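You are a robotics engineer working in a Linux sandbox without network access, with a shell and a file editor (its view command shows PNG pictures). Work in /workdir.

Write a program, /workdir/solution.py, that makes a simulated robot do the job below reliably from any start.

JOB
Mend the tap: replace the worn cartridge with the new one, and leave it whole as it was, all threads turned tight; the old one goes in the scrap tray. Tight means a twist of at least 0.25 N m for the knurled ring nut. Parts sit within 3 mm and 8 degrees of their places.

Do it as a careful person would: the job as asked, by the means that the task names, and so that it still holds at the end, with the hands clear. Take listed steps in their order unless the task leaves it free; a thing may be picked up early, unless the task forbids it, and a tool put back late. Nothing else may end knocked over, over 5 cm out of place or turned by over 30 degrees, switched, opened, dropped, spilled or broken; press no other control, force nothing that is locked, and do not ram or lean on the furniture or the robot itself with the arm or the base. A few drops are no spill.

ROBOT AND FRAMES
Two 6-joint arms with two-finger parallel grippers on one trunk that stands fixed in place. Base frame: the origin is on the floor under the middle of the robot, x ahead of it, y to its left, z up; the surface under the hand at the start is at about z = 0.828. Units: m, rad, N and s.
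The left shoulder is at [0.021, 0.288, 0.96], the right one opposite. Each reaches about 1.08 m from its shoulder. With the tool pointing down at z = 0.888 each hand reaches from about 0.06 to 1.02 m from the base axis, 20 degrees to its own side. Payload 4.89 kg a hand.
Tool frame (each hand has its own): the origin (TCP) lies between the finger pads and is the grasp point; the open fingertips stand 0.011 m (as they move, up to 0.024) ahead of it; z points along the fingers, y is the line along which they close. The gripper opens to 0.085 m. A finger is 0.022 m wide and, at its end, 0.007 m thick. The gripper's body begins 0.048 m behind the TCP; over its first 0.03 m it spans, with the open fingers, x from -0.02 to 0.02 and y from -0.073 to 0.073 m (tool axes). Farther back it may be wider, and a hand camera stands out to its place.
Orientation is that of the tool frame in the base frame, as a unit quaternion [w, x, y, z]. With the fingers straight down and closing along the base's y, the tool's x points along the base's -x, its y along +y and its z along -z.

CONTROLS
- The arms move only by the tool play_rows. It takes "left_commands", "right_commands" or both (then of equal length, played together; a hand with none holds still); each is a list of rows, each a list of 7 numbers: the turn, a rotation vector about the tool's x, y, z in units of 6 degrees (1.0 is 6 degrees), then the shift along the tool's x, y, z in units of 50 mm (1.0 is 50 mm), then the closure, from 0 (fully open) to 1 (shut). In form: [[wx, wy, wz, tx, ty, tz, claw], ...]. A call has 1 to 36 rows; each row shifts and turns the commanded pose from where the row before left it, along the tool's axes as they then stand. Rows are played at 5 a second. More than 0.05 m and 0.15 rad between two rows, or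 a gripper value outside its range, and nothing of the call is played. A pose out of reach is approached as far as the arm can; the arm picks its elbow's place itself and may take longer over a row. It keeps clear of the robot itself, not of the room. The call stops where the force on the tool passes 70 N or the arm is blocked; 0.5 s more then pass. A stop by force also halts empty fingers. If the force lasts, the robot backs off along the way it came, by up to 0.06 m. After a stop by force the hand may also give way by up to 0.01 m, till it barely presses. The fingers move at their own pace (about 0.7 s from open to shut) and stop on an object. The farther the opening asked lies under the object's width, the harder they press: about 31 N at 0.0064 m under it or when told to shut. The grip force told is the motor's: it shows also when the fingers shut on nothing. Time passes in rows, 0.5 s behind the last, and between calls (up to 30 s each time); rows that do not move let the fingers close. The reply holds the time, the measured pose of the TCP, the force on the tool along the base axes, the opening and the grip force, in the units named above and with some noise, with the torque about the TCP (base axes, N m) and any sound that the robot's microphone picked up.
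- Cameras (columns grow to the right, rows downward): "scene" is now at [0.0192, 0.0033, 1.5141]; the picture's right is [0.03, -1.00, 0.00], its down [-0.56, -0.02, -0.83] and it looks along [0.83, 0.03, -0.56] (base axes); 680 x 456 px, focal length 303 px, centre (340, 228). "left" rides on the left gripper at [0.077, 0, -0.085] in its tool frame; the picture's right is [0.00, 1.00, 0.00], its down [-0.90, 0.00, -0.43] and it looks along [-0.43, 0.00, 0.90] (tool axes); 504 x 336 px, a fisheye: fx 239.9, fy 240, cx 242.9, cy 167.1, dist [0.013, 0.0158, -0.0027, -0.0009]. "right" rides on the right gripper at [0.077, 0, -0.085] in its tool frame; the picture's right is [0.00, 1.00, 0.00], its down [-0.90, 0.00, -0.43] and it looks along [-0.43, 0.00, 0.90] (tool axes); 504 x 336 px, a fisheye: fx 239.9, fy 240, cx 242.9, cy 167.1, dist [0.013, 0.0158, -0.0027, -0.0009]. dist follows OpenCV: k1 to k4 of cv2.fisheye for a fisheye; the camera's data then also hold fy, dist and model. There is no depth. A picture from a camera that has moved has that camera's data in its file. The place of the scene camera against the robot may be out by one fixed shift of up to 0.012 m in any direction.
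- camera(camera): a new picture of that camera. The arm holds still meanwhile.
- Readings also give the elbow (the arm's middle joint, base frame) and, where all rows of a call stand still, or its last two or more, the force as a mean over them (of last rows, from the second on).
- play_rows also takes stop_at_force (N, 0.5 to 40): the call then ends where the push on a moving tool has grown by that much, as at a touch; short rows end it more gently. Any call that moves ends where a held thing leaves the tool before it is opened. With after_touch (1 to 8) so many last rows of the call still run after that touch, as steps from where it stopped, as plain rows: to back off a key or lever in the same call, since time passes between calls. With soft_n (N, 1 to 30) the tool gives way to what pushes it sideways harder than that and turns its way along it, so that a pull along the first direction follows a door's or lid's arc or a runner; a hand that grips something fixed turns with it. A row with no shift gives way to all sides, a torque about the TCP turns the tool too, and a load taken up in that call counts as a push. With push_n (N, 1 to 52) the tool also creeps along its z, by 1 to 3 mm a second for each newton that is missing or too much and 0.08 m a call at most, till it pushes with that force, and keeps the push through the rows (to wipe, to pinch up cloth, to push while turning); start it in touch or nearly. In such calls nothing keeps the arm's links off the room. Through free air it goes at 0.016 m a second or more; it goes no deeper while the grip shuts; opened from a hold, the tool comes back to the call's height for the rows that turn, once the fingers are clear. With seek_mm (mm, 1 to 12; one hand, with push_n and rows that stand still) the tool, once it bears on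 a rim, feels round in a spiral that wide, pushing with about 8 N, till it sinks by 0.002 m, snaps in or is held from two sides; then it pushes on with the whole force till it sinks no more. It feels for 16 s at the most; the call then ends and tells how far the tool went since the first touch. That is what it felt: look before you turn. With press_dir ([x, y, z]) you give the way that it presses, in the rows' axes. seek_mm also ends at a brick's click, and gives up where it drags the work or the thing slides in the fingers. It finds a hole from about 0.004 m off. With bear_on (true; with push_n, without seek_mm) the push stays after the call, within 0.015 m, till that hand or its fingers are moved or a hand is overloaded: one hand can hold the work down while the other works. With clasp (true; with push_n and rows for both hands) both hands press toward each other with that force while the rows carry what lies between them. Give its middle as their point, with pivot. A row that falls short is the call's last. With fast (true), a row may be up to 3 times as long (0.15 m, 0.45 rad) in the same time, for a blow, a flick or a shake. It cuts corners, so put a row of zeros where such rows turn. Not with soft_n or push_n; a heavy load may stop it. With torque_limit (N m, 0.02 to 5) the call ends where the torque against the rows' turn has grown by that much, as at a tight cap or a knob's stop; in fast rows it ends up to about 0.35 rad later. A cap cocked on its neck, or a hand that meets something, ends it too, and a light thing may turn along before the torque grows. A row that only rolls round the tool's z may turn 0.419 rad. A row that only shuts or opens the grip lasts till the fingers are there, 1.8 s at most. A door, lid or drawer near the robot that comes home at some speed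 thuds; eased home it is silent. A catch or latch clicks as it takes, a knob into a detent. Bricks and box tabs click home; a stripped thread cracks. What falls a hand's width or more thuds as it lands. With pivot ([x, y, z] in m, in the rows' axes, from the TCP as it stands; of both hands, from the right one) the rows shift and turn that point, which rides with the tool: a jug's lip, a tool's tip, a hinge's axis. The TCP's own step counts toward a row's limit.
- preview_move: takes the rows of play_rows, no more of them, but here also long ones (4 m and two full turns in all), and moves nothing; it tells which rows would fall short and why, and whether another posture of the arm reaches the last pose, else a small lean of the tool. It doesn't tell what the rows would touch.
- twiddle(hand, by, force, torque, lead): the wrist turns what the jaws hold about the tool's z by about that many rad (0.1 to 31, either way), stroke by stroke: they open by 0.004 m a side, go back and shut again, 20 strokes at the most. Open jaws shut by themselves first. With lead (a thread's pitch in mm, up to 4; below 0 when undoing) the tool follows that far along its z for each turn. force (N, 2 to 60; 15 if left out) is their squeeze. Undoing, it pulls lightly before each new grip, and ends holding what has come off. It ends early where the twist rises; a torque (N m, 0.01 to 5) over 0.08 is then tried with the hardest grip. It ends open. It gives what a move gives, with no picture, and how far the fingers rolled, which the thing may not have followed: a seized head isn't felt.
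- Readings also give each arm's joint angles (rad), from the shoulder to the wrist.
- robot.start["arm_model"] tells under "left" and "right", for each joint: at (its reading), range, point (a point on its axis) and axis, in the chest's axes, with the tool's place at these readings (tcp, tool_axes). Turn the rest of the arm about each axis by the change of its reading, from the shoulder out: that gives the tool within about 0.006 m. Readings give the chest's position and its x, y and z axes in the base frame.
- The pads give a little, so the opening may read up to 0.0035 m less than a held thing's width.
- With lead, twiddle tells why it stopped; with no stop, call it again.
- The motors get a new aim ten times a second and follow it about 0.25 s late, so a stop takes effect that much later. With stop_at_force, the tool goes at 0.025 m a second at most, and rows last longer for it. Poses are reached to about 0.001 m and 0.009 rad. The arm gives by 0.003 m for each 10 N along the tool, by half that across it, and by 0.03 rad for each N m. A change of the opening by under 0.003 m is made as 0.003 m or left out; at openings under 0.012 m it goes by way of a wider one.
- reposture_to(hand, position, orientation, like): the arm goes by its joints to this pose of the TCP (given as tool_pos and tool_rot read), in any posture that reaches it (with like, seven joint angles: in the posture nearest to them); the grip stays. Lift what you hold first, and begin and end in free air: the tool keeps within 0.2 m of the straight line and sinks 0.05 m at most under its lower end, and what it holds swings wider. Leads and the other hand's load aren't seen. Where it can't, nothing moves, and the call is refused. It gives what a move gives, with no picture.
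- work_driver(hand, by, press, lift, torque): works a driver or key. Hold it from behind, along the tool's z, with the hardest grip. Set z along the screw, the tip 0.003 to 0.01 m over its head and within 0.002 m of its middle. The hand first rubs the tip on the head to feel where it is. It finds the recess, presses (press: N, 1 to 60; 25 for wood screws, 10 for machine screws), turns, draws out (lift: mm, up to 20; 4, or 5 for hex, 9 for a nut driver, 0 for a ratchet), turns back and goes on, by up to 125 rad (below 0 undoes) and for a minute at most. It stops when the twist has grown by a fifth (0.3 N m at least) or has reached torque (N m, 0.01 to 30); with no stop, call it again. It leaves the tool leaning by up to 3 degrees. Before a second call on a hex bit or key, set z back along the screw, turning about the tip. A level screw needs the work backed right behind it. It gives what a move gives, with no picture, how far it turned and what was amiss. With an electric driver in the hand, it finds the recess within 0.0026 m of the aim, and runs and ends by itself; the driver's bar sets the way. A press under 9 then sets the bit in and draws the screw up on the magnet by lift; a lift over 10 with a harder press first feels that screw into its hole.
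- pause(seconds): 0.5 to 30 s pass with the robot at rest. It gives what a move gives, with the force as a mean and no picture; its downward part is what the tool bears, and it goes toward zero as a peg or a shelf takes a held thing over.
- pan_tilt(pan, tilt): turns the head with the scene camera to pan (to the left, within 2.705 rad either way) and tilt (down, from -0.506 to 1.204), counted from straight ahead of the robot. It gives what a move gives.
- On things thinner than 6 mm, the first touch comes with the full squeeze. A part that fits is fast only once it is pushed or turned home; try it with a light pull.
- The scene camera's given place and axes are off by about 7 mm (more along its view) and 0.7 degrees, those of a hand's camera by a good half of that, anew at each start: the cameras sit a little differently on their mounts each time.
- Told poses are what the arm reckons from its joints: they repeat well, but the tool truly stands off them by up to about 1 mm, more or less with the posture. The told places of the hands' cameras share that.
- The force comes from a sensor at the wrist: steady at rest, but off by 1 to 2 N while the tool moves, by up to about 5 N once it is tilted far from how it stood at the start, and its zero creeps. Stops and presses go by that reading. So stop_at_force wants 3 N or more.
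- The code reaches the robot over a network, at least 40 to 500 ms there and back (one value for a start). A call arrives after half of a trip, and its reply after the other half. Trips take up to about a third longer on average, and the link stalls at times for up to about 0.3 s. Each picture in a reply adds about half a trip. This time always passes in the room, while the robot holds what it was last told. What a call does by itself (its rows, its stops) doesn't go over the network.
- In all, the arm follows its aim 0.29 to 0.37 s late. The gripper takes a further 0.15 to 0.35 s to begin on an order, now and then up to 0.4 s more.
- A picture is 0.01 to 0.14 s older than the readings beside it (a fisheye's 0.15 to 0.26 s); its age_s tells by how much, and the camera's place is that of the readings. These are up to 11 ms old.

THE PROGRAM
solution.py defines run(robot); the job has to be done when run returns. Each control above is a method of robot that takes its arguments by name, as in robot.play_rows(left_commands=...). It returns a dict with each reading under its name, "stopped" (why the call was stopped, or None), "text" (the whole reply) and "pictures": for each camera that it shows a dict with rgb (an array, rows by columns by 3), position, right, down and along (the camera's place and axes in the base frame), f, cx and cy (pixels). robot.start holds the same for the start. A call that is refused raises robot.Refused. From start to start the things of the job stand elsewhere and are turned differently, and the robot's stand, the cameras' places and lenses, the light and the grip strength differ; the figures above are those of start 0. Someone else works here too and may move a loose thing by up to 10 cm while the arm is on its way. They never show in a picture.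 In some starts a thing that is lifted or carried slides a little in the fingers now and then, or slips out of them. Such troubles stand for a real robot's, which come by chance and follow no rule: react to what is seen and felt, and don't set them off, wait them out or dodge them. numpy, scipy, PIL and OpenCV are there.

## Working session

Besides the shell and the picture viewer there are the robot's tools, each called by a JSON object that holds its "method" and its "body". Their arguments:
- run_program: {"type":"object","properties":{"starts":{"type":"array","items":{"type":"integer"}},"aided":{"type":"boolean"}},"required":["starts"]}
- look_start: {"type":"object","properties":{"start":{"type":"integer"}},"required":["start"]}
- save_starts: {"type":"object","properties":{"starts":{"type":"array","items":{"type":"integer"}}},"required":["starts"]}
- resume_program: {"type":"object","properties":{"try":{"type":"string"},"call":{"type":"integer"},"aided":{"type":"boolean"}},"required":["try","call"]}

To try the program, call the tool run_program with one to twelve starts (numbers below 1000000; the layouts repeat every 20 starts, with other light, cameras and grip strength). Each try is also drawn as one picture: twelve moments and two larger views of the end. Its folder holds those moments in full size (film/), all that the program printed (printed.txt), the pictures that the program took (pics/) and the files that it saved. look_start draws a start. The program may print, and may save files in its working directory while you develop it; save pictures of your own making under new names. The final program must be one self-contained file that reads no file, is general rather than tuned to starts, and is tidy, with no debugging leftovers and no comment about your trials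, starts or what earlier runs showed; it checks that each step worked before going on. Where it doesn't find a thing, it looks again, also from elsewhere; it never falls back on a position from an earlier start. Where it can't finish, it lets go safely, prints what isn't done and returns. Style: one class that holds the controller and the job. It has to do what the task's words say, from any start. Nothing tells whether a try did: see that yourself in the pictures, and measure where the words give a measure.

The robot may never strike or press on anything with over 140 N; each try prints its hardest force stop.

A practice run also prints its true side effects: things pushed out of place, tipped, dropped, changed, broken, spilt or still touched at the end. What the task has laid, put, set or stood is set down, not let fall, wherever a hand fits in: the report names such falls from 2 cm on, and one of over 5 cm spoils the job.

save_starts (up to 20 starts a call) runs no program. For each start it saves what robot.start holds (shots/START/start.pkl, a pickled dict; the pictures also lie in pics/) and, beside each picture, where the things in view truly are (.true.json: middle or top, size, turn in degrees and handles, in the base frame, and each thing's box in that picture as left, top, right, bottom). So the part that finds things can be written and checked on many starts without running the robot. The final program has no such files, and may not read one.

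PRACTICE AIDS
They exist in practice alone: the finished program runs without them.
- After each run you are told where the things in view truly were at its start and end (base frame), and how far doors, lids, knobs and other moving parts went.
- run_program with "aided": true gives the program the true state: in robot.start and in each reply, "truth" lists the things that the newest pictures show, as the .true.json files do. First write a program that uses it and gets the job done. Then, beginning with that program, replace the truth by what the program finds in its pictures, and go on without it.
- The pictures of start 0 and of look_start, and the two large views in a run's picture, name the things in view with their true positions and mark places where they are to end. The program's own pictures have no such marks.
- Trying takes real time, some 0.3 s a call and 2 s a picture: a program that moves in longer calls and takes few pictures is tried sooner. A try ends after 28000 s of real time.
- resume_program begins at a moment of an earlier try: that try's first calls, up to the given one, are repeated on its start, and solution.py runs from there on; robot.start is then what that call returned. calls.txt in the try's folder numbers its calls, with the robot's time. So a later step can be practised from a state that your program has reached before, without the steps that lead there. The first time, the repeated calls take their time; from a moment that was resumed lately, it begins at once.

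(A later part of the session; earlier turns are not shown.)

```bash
        score, where = locate(views, SHAPES[name], self.postures(name, floor, on_tap),
                              lattice((-0.015, -0.015, 0), (0.015, 0.015, 0.05 if on_tap else 0.02), 0.005))
        if score > 1.2 * SEEN:
            floor = self.floor_under(where)[1]
            level = tilt_of(where) < 0.1 and abs(where[2, 3] - floor[2]) < 0.003
            self.places[name] = upright(floor, yaw_of(where)) if level else where
            self.strayed.discard(name)
        return score > 1.2 * SEEN

    @staticmethod
    def postures(name, floor, on_tap):
        """Poses that cover the ways in which a part can be turned at a point of a floor or of the tap's axis."""
        yaws = np.arange(24) * TURN / 24
        rolls = np.arange(-7 if name == "lever" else 0, 9) * np.pi / 8
        turns = [upright((0, 0, 0), yaw) @ pose(turn=(roll, 0, 0)) for yaw in yaws for roll in rolls]
        return [shifted(turned, floor) if on_tap and tilt_of(turned) < 0.5 else grounded(name, turned, floor)
                for turned in turns]

    def find(self, hand, name):
        """Look for a thing from above where it was last known, and then from further and further off."""
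        around, ruled_out = self.places.get(name, WORKPLACE), []
        if name in PARTS and name in self.places:
            on_tap = distance(around, self.places["tap"]) < 0.025
            below = self.seat(name)[:3, 3] + 0.01 * UP if on_tap else self.floor_under(around)[1]
            if self.inspect(hand, name, upright(below, yaw_of(around))):
                return
        for shift in sorted(grid(0.6, 0.2), key=np.linalg.norm):
            middle = shifted(around, shift)
            if abs(middle[0, 3] - WORKPLACE[0, 3]) < 0.25 and abs(middle[1, 3]) < 0.6:
                self.travel(hand, self.over(hand, middle, OVERVIEW))
                view = self.look(hand)
                if name not in PARTS and self.spot(view, name, middle, 0.15):
                    return
                for _ in range(2 * (name in PARTS)):
                    score, where = self.sighting(view, name, middle, ruled_out)
                    if score > 0.85 * SEEN and self.inspect(hand, name, where):
                        return
                    ruled_out.append(where)
        raise RuntimeError(f"the {name} is not to be seen")

    def approach(self, hand, name, hover, **options):
        """Go to hover() and measure the thing from there, until it is seen where it was expected."""
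        for _ in range(6):
            if name not in self.places:
                self.find(hand, name)
            expected = self.places[name]
            self.travel(hand, hover())
            view = self.look(hand)
            if self.measure(view, name, **options):
                if distance(expected, self.places[name]) < 0.008 and angle_between(expected, self.places[name]) < 0.25:
                    return view
            elif name in PARTS:
                break
            else:
                self.find(hand, name)
        if name in PARTS:
            self.strayed.add(name)
        raise RuntimeError(f"the {name} is not where it was")

    def calibrate(self, hand, tray):
        """Find how the hand's camera sits on its mount, from views of the tap and a tray from all sides."""
        def view_of(name, height):
            return self.approach(hand, name, lambda: self.over(hand, self.places[name], height),
                                 freedom=ROUGHLY, radius=0.05)

        views = [view_of("tap", OVERVIEW)]
        middle = self.wrist_middle(hand)
        for yaw, pitch in [(middle - 2.4, 0), (middle - 0.8, 0), (0, 0.45), (middle + 0.8, 0), (middle + 2.4, 0)]:
            self.travel(hand, self.over(hand, self.places["tap"], TRAVEL + 0.015, yaw, pitch))
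            views.append(self.look(hand))
        views.append(view_of(tray, TRAVEL + 0.04))
        groups = [make_group(self.bodies(name), shifted(self.places[name], (BENCH - self.places[name][2, 3]) * UP),
                             ON_BENCH) for name in ("tap", tray)]
        for _ in range(2):
            fit(views, groups, MOUNT, reaches=(12, 10, 8, 6, 4, 3, 2, 2, 1.5))
        self.places["tap"], self.places[tray] = (group.pose for group in groups)
        if min(match(view, self.tap_bodies())[0] for view in views[:-1]) < SEEN:
            raise RuntimeError("the views of the tap do not agree")
        hand.mount = inverse(views[0].told) @ views[0].pose
        return views[-1]

    def survey(self):
        hand, name = self.left, "new cartridge"
        scene = make_view(self.robot.camera(camera="scene")["pictures"]["scene"], np.eye(4))
        for thing in FLOORS:
            self.spot(scene, thing, WORKPLACE, 0.42)
        view = self.calibrate(hand, "parts tray")
        middle = pose(self.floor_under(self.places["parts tray"])[1])
        score, self.places[name] = search(view, self.bodies(name), [(middle, 0)], 0.17, ON_BENCH)
        if score < SEEN:
            self.find(hand, name)

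    # ------------------------------------------------------------------------------------------ picking and placing

    def obstacles(self, but):
        things = [name for name in FLOORS if name in self.places] + self.standing(but)
        return cKDTree(np.vstack([carry(self.places[name] @ within, part.samples[::3, 0])
                                  for name in things for shape, within in self.bodies(name) for part in shape]))

    def choose(self, hand, tools, opening, obstacles=None, enough=0.01):
        """The first of these tool poses that is in reach and has enough room, or else the one with the most."""
        points, best = hand_points(opening), (0.0015, None)
        for tool in tools:
            room = 1 if obstacles is None else min(
                obstacles.query(carry(tool, points) + rise * UP, distance_upper_bound=enough)[0].min()
                for rise in (0, 0.03, 0.06))
            if (room > best[0] and carry(tool, points)[:, 2].min() > self.floor_under(tool)[1][2] + 0.002
                    and all(self.joints(hand, shifted(tool, rise * UP)) is not None for rise in (0, 0.04))):
                best = (room, tool)
                if room > enough:
                    break
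        if best[1] is None:
            raise RuntimeError(f"the {hand.side} hand has no room for the work")
        return best[1]

    def berth(self, hand, name, grip, stance):
        """The tool pose at which a part in this grip and stance is set down in its tray, far from the other parts."""
        tray, rated = PARTS[name].tray, []
        others = cKDTree(np.vstack([[9, 9], *[carry(self.places[part], HULLS[part])[:, :2]
                                              for part in self.standing(name)]]))
        for turn in ANY_TURN:
            where = grounded(name, upright((0, 0, 0), turn) @ stance, FLOORS[tray] * UP)
            own = carry(where, HULLS[name][::5])
            free = np.maximum(SHAPES[tray][0].high - own.max(0) - [0.02, 0.04, 0], 0) * [1, 1, 0]
            for shift in lattice(-free, free, 0.02) if tray == "parts tray" else np.zeros((1, 3)):
                room = min(others.query(carry(self.places[tray], own + shift)[:, :2])[0].min(), 0.12)
                tool = self.places[tray] @ shifted(where, shift) @ inverse(grip)
                awkward = angle_between(where if name == "lever" else tool,
                                        inverse(self.places[tray]) @ self.places["tap"] if name == "lever"
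                                        else self.tool(hand))
                if tool[0, 2] > 0.7 * np.linalg.norm(tool[:2, 2]) - 0.1:    # a leaning hand stays on the robot's side
                    rated.append((room - 0.01 * awkward, tool))
        tools = [tool for _, tool in sorted(rated, key=lambda entry: -entry[0])[:150]]
        return self.choose(hand, tools, PARTS[name].girth + 0.016, self.obstacles(name))

    def upright_grip(self, hand, name):
        """The tool pose at which to grip a part that stands."""
        part, where = PARTS[name], self.place_of(name)
        turns = part.keyed if len(part.keyed) else ANY_TURN + 0.9 * self.setbacks
        if name == "worn cartridge":
            outward = np.arctan2(*(where[:2, 3] - hand.model["point"][0][:2])[::-1])
            tools = [tool_down(carry(where, 0.046 * UP), outward + turn, 0.25) @ pose((0, 0, -0.0195)) for turn in turns]
        else:
            heading = 0 if len(part.keyed) else -yaw_of(where)
            tools = [where @ tool_down(part.grip * UP, heading + turn) for turn in turns]
        if len(part.keyed):
            tools = [tool for tool in tools if self.joints(hand, self.seat(name) @ inverse(where) @ tool) is not None]
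        return self.choose(hand, tools, part.width + 0.016, None if name in self.stack else self.obstacles(name))

    def lying_grip(self, hand, name):
        """How to grip a part that lies: the tool's pose, the opening, and the stance to set it down in.

        One that is upside down is laid on its side; one on its side is tipped up far enough to come to stand.
        """
        part, where = PARTS[name], self.places[name]
        axis, tilt, plans = where[:3, 2], tilt_of(where), []
        point, width = carry(where, part.waist * UP), part.girth
        if tilt > 2.5:
            turns = np.array([0.5, -0.5]) if name == "lever" else ANY_TURN + 0.9 * self.setbacks
            hinges, goal = [where[:3, :3] @ [np.sin(turn), -np.cos(turn), 0] for turn in turns], np.pi / 2
        else:
            hinges, goal = [unit(np.cross(axis, UP))], part.settles
        by_handle = name == "lever" and tilt <= 2.5
        if by_handle:
            point, width = carry(where, np.array([-0.036, 0, 0.0255])), 0.006
        for hinge in hinges:
            stance = pose(turn=(tilt - goal) * hinge) @ where
            for closing in (axis, -axis) if by_handle else (hinge, -hinge):
                for lean in np.arange(-3, 4) * 0.26:
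                    tool = (tool_across(point, closing) @ pose(turn=(0, lean, 0))
                            @ pose((0, 0, 0.008 - finger_reach(width))))
                    leans = [np.arccos(-at[2, 2]) for at in (tool, stance @ inverse(where) @ tool)]
                    if leans[1] < 1.15:
                        plans.append((leans[0] + max(leans[1] - 0.9, 0), tool, stance))
        plans, obstacles = sorted(plans, key=lambda plan: plan[0]), self.obstacles(name)
        for _, tool, stance in plans:
            try:
                self.choose(hand, [tool], width + 0.016, obstacles)
                self.berth(hand, name, inverse(tool) @ where, stance)
                return tool, width, stance
            except RuntimeError:
                continue
        raise RuntimeError(f"the {name} cannot be gripped where it lies")

    def close_on(self, hand, name, tool, width):
        """Lower the open fingers round the part and shut them on it."""
        self.go(hand, shifted(tool, min(self.tool(hand)[2, 3] - tool[2, 3] - 0.012, 0.05) * UP))
        self.go(hand, tool, 0.8 * MM, stop_at_force=8)
        self.set_opening(hand, 0)
        if abs(self.width(hand) - width) > 0.005 or self.width(hand) < 0.002:
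            raise RuntimeError(f"the fingers did not shut on the {name}")

    def hover_over(self, hand, tool):
        return self.raised(hand, tool, min(tool[2, 3] + 0.075, TRAVEL))

    def pick_up(self, hand, name):
        """Get a part into the hand, from the tap or wherever it is. One that is to be fitted is stood up first."""
        for _ in range(5):
            if name in self.strayed:
                self.find(hand, name)
            if tilt_of(self.place_of(name)) < 0.7:
                break
            tool, width, stance = self.lying_grip(hand, name)
            self.set_opening(hand, width + 0.016)
            self.travel(hand, self.hover_over(hand, tool))
            self.strayed.add(name)
            self.close_on(hand, name, tool, width)
            self.lift(hand, name, stance)
            if name == "worn cartridge":
                return
            self.put_down(hand)
        else:
            raise RuntimeError(f"the {name} does not come to stand")
        self.set_opening(hand, PARTS[name].width + 0.016)
        self.approach(hand, "tap" if name in self.stack else name,
                      lambda: self.hover_over(hand, self.upright_grip(hand, name)))
        tool = self.upright_grip(hand, name)
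        if name not in self.stack:
            self.strayed.add(name)
        self.close_on(hand, name, tool, PARTS[name].width)
        if name == "nut" and name in self.stack:
            self.unscrew(hand)
        self.lift(hand, name, np.eye(4))

    def lift(self, hand, name, stance):
        """Lift the part that the fingers have shut on. It is to be set down in this stance."""
        start, fitted = self.tool(hand), name in self.stack
        hand.holds, hand.width, hand.stance = name, self.width(hand), stance
        hand.grip = inverse(start) @ self.place_of(name)
        self.stack = [part for part in self.stack if part != name]
        self.strayed.add(name)
        if self.move(hand, shifted(start, 0.012 * UP), speed=0.015, stop_at_force=8 if name == "nut" else 20):
            self.release(hand)
            if fitted or distance(start, self.places["tap"]) < 0.01:
                self.note_fitted(name)
            raise RuntimeError(f"the {name} does not come free")
        self.go(hand, shifted(start, np.clip(TRAVEL - 0.012 - start[2, 3], 0.012, 0.06) * UP), speed=0.05)

    def let_go(self, hand):
        """Note that the hand holds its part no more, and where the part then was."""
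        name, hand.holds = hand.holds, None
        self.places[name] = self.tool(hand) @ hand.grip
        return name

    def release(self, hand):
        self.let_go(hand)
        self.set_opening(hand, self.width(hand) + 0.016)

    def note_fitted(self, name):
        self.places.pop(name, None)
        self.strayed.discard(name)
        self.stack.append(name)

    def put_down(self, hand):
        """Set the held part down in its tray, and see that it stands there if it is meant to."""
        name = hand.holds

        def target():
            return self.berth(hand, name, hand.grip, hand.stance)

        view = self.approach(hand, PARTS[name].tray, lambda: self.raised(hand, target(), BENCH + 0.19))
        for part in self.standing(name):
            if in_sight(view, carry(self.places[part], HULLS[part]), []).mean() > 0.9:
                self.measure(view, part)
        tool = target()
        self.travel(hand, shifted(tool, 0.1 * UP))
        self.go(hand, shifted(tool, 0.025 * UP), speed=0.06)
        if not any(self.touch(hand, self.tool(hand)[2, 3] - tool[2, 3] + 0.018, 3.5)
                   and self.tool(hand)[2, 3] < tool[2, 3] + 0.014 for _ in range(3)):
            raise RuntimeError(f"the {name} did not touch down in its tray")
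        self.release(hand)
        self.go(hand, self.tool(hand) @ pose((0, 0, -0.04)), speed=0.05)
        self.go(hand, shifted(self.tool(hand), 0.03 * UP))
        if tilt_of(hand.stance) == 0:
            self.places[name] = upright(self.floor_under(self.places[name])[1], yaw_of(self.places[name]))
            if not self.measure(self.look(hand), name):
                raise RuntimeError(f"the {name} does not stand where it was set down")
            self.strayed.discard(name)
        elif name == "worn cartridge":
            self.find(hand, name)

    # ------------------------------------------------------------------------------------------ taking apart

    def in_tray(self, name):
        if name not in self.standing(None):
            return False
        middle = self.places[name] @ pose(PARTS[name].waist * UP)
        return self.floor_under(middle, 0.012)[0] == PARTS[name].tray and middle[2, 3] < BENCH + 0.04

    def put_away(self, hand, name):
        """Bring a part to its tray, from the tap or from wherever it has got to."""
        if not self.in_tray(name):
            self.pick_up(hand, name)
            self.put_down(hand)
        if not self.in_tray(name):
            raise RuntimeError(f"the {name} is not in its tray")

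    def regrip_nut(self, hand, yaw):
        """Open the fingers, turn them to this yaw round the nut, and shut them on it again."""
        self.set_opening(hand, PARTS["nut"].width + 0.016)
        risen = THREAD_PITCH * np.clip(THREAD_TURNS - self.engaged / TURN, 0, THREAD_TURNS)
        tool = tool_down(carry(self.seat("nut"), (PARTS["nut"].grip - 0.0015 + risen) * UP), yaw)
        self.go(hand, tool, 0.8 * MM)
        self.set_opening(hand, 0)
        if abs(self.width(hand) - PARTS["nut"].width) > 0.004:
            raise RuntimeError("the fingers did not shut on the nut")
        return tool

    def unscrew(self, hand):
        """Turn the nut back stroke by stroke, following its thread, until it is free."""
        middle, self.engaged = self.wrist_middle(hand), max(self.engaged, 0)
        while self.engaged > -0.15 * TURN:
            tool = self.regrip_nut(hand, middle - STROKE / 2)
            if self.move(hand, shifted(spun(tool, STROKE), THREAD_PITCH * STROKE / TURN * UP), torque_limit=0.7):
                raise RuntimeError("the nut binds")
            self.engaged -= STROKE
        self.regrip_nut(hand, middle)

    def scrap(self):
        if self.right.mount is None:
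            self.calibrate(self.right, "scrap tray")
        self.put_away(self.right, "worn cartridge")

    def check_scrap(self):
        """See that the worn cartridge is still in the scrap tray, and put it back if it is not."""
        hand, name = self.right, "worn cartridge"
        view = self.approach(hand, "scrap tray", lambda: self.over(hand, self.places["scrap tray"], BENCH + 0.17))
        if name in self.strayed or not self.measure(view, name):
            self.strayed.add(name)
            self.find(hand, name)
        self.put_away(hand, name)

    # ------------------------------------------------------------------------------------------ building up

    def gap(self, hand):
        """How far the held part is over its seat."""
        return (self.tool(hand) @ hand.grip)[2, 3] - self.seat(hand.holds)[2, 3]

    def offer(self, hand, name):
        """Fetch a part and lower it onto the tap until it rests on or just over its seat."""
        def target():
            turns = [0] if len(PARTS[name].keyed) else ANY_TURN + yaw_of(self.tool(hand)) - yaw_of(
                self.seat(name) @ inverse(hand.grip))
            return self.choose(hand, [spun(self.seat(name), turn) @ inverse(hand.grip) for turn in turns], 0)

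        def lower():
            self.touch(hand, max(self.gap(hand), 0) + 0.005, 6)
            return self.gap(hand) < PARTS[name].rests

        self.pick_up(hand, name)
        self.approach(hand, "tap", lambda: self.raised(hand, target()))
        entry = 0.04 if name == "new cartridge" else 0.178 - PARTS[name].seat
        self.go(hand, shifted(target(), entry * UP), 0.8 * MM)
        if lower() or lower():
            return
        self.look(hand)
        if lower():
            return
        self.wait(hand, 8, push_n=8, seek_mm=4)
        if lower():
            return
        for wiggle in (0.1, -0.2) if len(PARTS[name].keyed) else ():
            self.move(hand, spun(self.tool(hand), wiggle), push_n=5, torque_limit=0.2)
            if lower():
                return
        raise RuntimeError(f"the {name} does not go onto its seat")

    def confirm(self, hand, name):
        """Lift the open hand, and see that the part sits at its seat."""
        self.back_off(hand)
        self.stack = [part for part in self.stack if part != name]
        view = self.look(hand)
        view.blockers.append((SHAPES[name], self.seat(name)))
        self.measure(view, "tap")
        view.blockers[-1:] = self.tap_bodies()
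        shifts = np.outer(np.arange(-2, 12) * MM, UP)
        where = shifted(self.seat(name), shifts[match(view, [(SHAPES[name], self.seat(name))], shifts).argmax()])
        group = make_group(self.bodies(name), where, [0.0001, 0.0001, 0.004, 0, 0, 0.1])
        fit([view], [group])
        self.places[name] = group.pose
        if match(view, placed(group))[0] < 0.7 * SEEN or abs(group.pose[2, 3] - self.seat(name)[2, 3]) > 0.0025:
            self.strayed.add(name)
            raise RuntimeError(f"the {name} is not at its seat")
        self.note_fitted(name)

    def put_in_cartridge(self):
        self.offer(self.left, "new cartridge")
        self.release(self.left)
        self.confirm(self.left, "new cartridge")

    def press_on(self, name):
        """Put the dome or the lever on, and press until it snaps home."""
        hand = self.left
        self.sounds.clear()
        self.offer(hand, name)
        for force in (26, 38):
            self.touch(hand, 0.02, force)
            if any("snap" in sound for sound in self.sounds[-6:]):
                self.release(hand)
                return self.confirm(hand, name)
        raise RuntimeError(f"the {name} did not snap home")

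    def screw_on(self):
        """Put the nut on, run it down its thread, and turn it in small steps until it is tight."""
        hand = self.left
        self.offer(hand, "nut")
        self.release(hand)
        self.note_fitted("nut")
        middle, self.engaged = self.wrist_middle(hand), 0
        for _ in range(7):
            tool = self.regrip_nut(hand, middle + STROKE / 2)
            wrist = self.readings[hand.side + "_joint angles"][6]
            stopped = self.move(hand, spun(tool, -STROKE), push_n=3, torque_limit=0.15)
            self.engaged += abs(self.readings[hand.side + "_joint angles"][6] - wrist)
            if stopped and self.engaged > (THREAD_TURNS - 0.6) * TURN:
                break
        else:
            raise RuntimeError("the nut does not run down its thread")
        self.set_opening(hand, PARTS["nut"].width + 0.016)
        zero, twists = self.twist(hand), [0, 0]
        self.regrip_nut(hand, middle + STROKE / 2)
        while np.mean(twists[-3:]) < TIGHT:
            if len(twists) > 80:
                raise RuntimeError("the nut does not get tight")
            self.move(hand, spun(self.tool(hand), -0.035))
            twists.append(self.twist(hand) - zero)
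        self.confirm(hand, "nut")


def run(robot):
    TapRepair(robot).run()
EOF
```

```text
(no output)
```

```bash
cd /workdir; ls; ls src dev; wc -l src/*; cat mk.sh; cat dev/wrap.py; cat src/10_geometry.py
```

```text
__pycache__
dev
mk.sh
pics
runs
shots
solution.py
src
start0
view
dev:
a1.py
base.py
cal.py
crop.py
dims.json
e1.py
e2.py
e3.py
e4.py
e5.py
e6.py
e7.py
e8.py
e9.py
events.py
lib.py
lib2.py
mont.py
mounts.pkl
t1.py
t10.py
t11.py
t2.py
t3.py
t4.py
t5.py
t6.py
t7.py
t8.py
t9.py
tri.py
tune.py
u1.py
u2.py
u3.py
u4.py
wrap.py

src:
10_geometry.py
20_shapes.py
30_vision.py
40_arm.py
50_job.py
  101 src/10_geometry.py
  118 src/20_shapes.py
  249 src/30_vision.py
   41 src/40_arm.py
  784 src/50_job.py
 1293 total
#!/bin/bash
# mk.sh final | mk.sh [extra dev files]
cd /workdir
if [ "$1" = final ]; then cat src/*.py > solution.py; else cat src/*.py dev/wrap.py "$@" > solution.py; fi
python -m py_compile solution.py && wc -l solution.py


# ==== dev wrapper (never in the final file)
import json, pickle, time as _time, traceback, functools
cv2.setNumThreads(1)
np.set_printoptions(precision=1, suppress=True, linewidth=200)
_log = open('log.txt', 'w'); _tr = open('truth.jsonl', 'w')
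_S = SimpleNamespace(job=None, known={}, t=0, n=0, depth=0, pic=0)
_TN={'tap':'spare mixer tap','lever':'tap lever','dome':'cover dome','nut':'knurled ring nut','new cartridge':'new cartridge','worn cartridge':'worn cartridge','parts tray':'tap parts tray','scrap tray':'scrap tray'}
_OFF={'tap':(-.031,.0675),'lever':(-.0325,.0175),'dome':(0,.0155),'nut':(0,.008),'new cartridge':(-.0015,.036),'worn cartridge':(-.0015,.036),'parts tray':(0,.0065),'scrap tray':(0,.015)}
def LOG(*a): print('%3d t%3.0f' % (_S.n, _S.t), ' ' * _S.depth, *a, file=_log, flush=True)
def _err(name, where):
    t = _S.known.get(_TN[name])
    if not t: return ''
    c = carry(where, np.array([_OFF[name][0], 0, _OFF[name][1]]))
    return 'err %s yaw %.1f tilt %.1f/%d' % ((c - t['centre']) / MM, np.degrees(wrap(yaw_of(where) - np.radians(t['yaw'] + 90))), np.degrees(np.arccos(np.clip(where[2, 2], -1, 1))), t['tilt'])
class _Proxy:
    def __init__(s, r): s.r = r; s.start = r.start; s.Refused = r.Refused; s.note(r.start)
    def note(s, o):
        _S.t = o.get('time_s', _S.t)
        th = {t['name']: t for t in o.get('truth') or [] if 'tilt' in t}; _S.known.update(th)
        print(json.dumps(dict(n=_S.n, t=o.get('time_s'), L=o.get('left_tool_pos'), Lq=o.get('left_tool_rot'), Lw=o.get('left_gripper_width'), R=o.get('right_tool_pos'), Rq=o.get('right_tool_rot'), Rw=o.get('right_gripper_width'), heard=o.get('heard'), stopped=o.get('stopped'), things={n: t['centre'] + [t['yaw'], t['tilt']] for n, t in th.items()})), file=_tr, flush=True)
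    def __getattr__(s, name):
        def call(**kw):
            o = getattr(s.r, name)(**kw); _S.n += 1; s.note(o)
            if name == 'camera':
                j = _S.job; _S.pic += 1
                pickle.dump(dict(pic=o['pictures'][kw['camera']], truth=list(_S.known.values()), read={k: v for k, v in j.readings.items() if k != 'pictures'}, state=_state(j)), open('p%03d.pkl' % _S.n, 'wb'))
            elif name == 'play_rows':
                h = 'left' if 'left_commands' in kw else 'right'; opt = {k: v for k, v in kw.items() if 'commands' not in k}
                rows = np.array(kw[h + '_commands'])
                if opt or o['stopped'] or o.get('heard') or np.any(rows[:, :6]):
                    LOG('.', h[0], len(rows), *['%s=%s' % (k[:6], v) for k, v in opt.items()], 'at', np.array(o[h + '_tool_pos']) / MM, 'F', np.array(o[h + '_contact_force']), 'Tz', o[h + '_ft_torque'][2], 'w%.1f' % (o[h + '_gripper_width'] / MM), (o['stopped'] or '').split('): ')[-1][:34], o.get('heard') or '')
            return o
        return call
def _state(j):
    return dict(places=dict(j.places), stack=list(j.stack), strayed=set(j.strayed), undone=j.undone, hands={h.side: {k: v for k, v in vars(h).items()} for h in (j.left, j.right)})
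def _trace(name, after=None):
    f = getattr(TapRepair, name)
    def g(self, *a, **kw):
        args = [x if isinstance(x, str) else x.side for x in a if isinstance(x, str) or hasattr(x, 'side')]
        if not after: LOG('>', name, *args)
        _S.depth += 1; t = _time.process_time()
        try: r = f(self, *a, **kw)
        except RuntimeError as e:
            if not hasattr(e, 'told'): e.told = 1; LOG('!!', e)
            raise
        finally: _S.depth -= 1
        if after: LOG('=', name, *args, after(self, r, *a), 'cpu%.0f' % (_time.process_time() - t))
        return r
    setattr(TapRepair, name, g)
_search = search
def search(*a, **kw):
    r = _search(*a, **kw); _S.q = r[0]; return r
for _n in ('survey', 'hunt', 'pick_up', 'put_down', 'unscrew', 'offer', 'confirm', 'scrap', 'screw_on', 'press_on', 'withdraw', 'stand_up', 'hand_over', 'recover'):
    if hasattr(TapRepair, _n): _trace(_n)
_trace('measure', lambda s, r, v, n, *a: '%s q%.2f %s' % (r, _S.q, _err(n, s.places[n])))
_trace('spot', lambda s, r, v, n, *a: '%s q%.2f %s' % (r, _S.q, (s.places[n][:3, 3] / MM, _err(n, s.places[n])) if r else ''))
_mg = TapRepair.measure_grip
def _mg2(s, h, v):
    _S.prior = _err(h.holds, s.tool(h) @ h.grip); _mg(s, h, v)
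TapRepair.measure_grip = _mg2
_trace('measure_grip', lambda s, r, h, v: '%s q%.2f grip %s %s %s PRIOR %s' % (h.holds, match(v, [(SHAPES[h.holds], s.tool(h) @ h.grip)])[0], h.grip[:3, 3] / MM, np.degrees(h.grip[:2, 2]), _err(h.holds, s.tool(h) @ h.grip), _S.prior[4:]))
_trace('calibrate', lambda s, r, h, t: '%s %s %s' % (h.mount[:3, 3] / MM, rotation_vector(h.mount) / MM, _err('tap', s.places['tap'])))
_trace('twist', lambda s, r, h: '%.2f nut yaw %s' % (r, _S.known.get(_TN['nut'], {}).get('yaw')))
_trace('gap', lambda s, r, h: '%.1f' % (r / MM))
def run(robot):
    _S.job = TapRepair(_Proxy(robot))
    try: MAIN(_S.job)
    except Exception:
        LOG(traceback.format_exc()); print(traceback.format_exc()[-900:])
    print('t', _S.t, 'calls', _S.n, 'cpu %.0f' % _time.process_time())
def MAIN(job): job.run()
"""Replace the cartridge of a mixer tap.

Lever, dome and ring nut are taken off and parked, the worn cartridge goes into the scrap tray, the new one is
put in, and the tap is built up again. Things are found by fitting shape models to the edges and colours in the
pictures. Poses are 4 x 4 matrices in the base frame; units are m, rad and N unless mm is said.
"""
from types import SimpleNamespace

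import cv2
import numpy as np
from scipy.spatial import cKDTree
from scipy.spatial.transform import Rotation

MM = 0.001
TURN = 2 * np.pi
UP = np.array([0.0, 0.0, 1.0])


# ---------------------------------------------------------------------------------------------- poses

def pose(place=(0, 0, 0), turn=(0, 0, 0)):
    """The pose with this place and this rotation vector."""
    result = np.eye(4)
    result[:3, :3] = Rotation.from_rotvec(turn).as_matrix()
    result[:3, 3] = place
    return result


def upright(place, yaw=0.0):
    return pose(place, yaw * UP)


def shifted(start, by):
    return pose(by) @ start


def spun(where, angle):
    """The pose turned about the vertical through its own place."""
    return upright(where[:3, 3], angle) @ shifted(where, -where[:3, 3])


def carry(by, points):
    return points @ by[:3, :3].T + by[:3, 3]


def inverse(of):
    return np.linalg.inv(of)


def rotation_vector(matrix):
    return Rotation.from_matrix(matrix[:3, :3]).as_rotvec()


def angle_between(a, b):
    return np.linalg.norm(rotation_vector(inverse(a) @ b))


def tilt_of(of):
    return np.arccos(np.clip(of[2, 2], -1, 1))


def yaw_of(of):
    """The turn about the vertical, told by the y axis, which stays level when a tool is pitched."""
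    return np.arctan2(-of[0, 1], of[1, 1])


def tool_down(place, yaw=0.0, pitch=0.0):
    """A tool pose with the fingers down; a pitch leans their tips away from the hand camera's side."""
    return upright(place, yaw) @ pose(turn=(0, np.pi - pitch, 0))


def tool_across(place, closing):
    """A tool pose that closes along this direction, with the fingers as far down as that allows."""
    along = unit(closing * closing[2] - UP)
    return pose(place, rotation_vector(np.c_[np.cross(closing, along), closing, along]))


def wrap(angle, period=TURN):
    return (angle + period / 2) % period - period / 2


def unit(vectors):
    return vectors / (np.linalg.norm(vectors, axis=-1, keepdims=True) + 1e-12)


def distance(a, b):
    """The level distance between two poses."""
    return np.linalg.norm(a[:2, 3] - b[:2, 3])



def lattice(low, high, step):
    """Points that fill a box, at most a step apart."""
    lines = [np.linspace(a, b, int(np.ceil((b - a) / step)) + 1) for a, b in zip(low, high)]
    return np.stack(np.meshgrid(*lines), -1).reshape(-1, 3)


def grid(radius, step):
    """Level shifts, a step apart, that reach the radius on every side."""
    line = step * np.arange(-np.ceil(radius / step), np.ceil(radius / step) + 1)
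    return np.array([[x, y, 0] for x in line for y in line])
```

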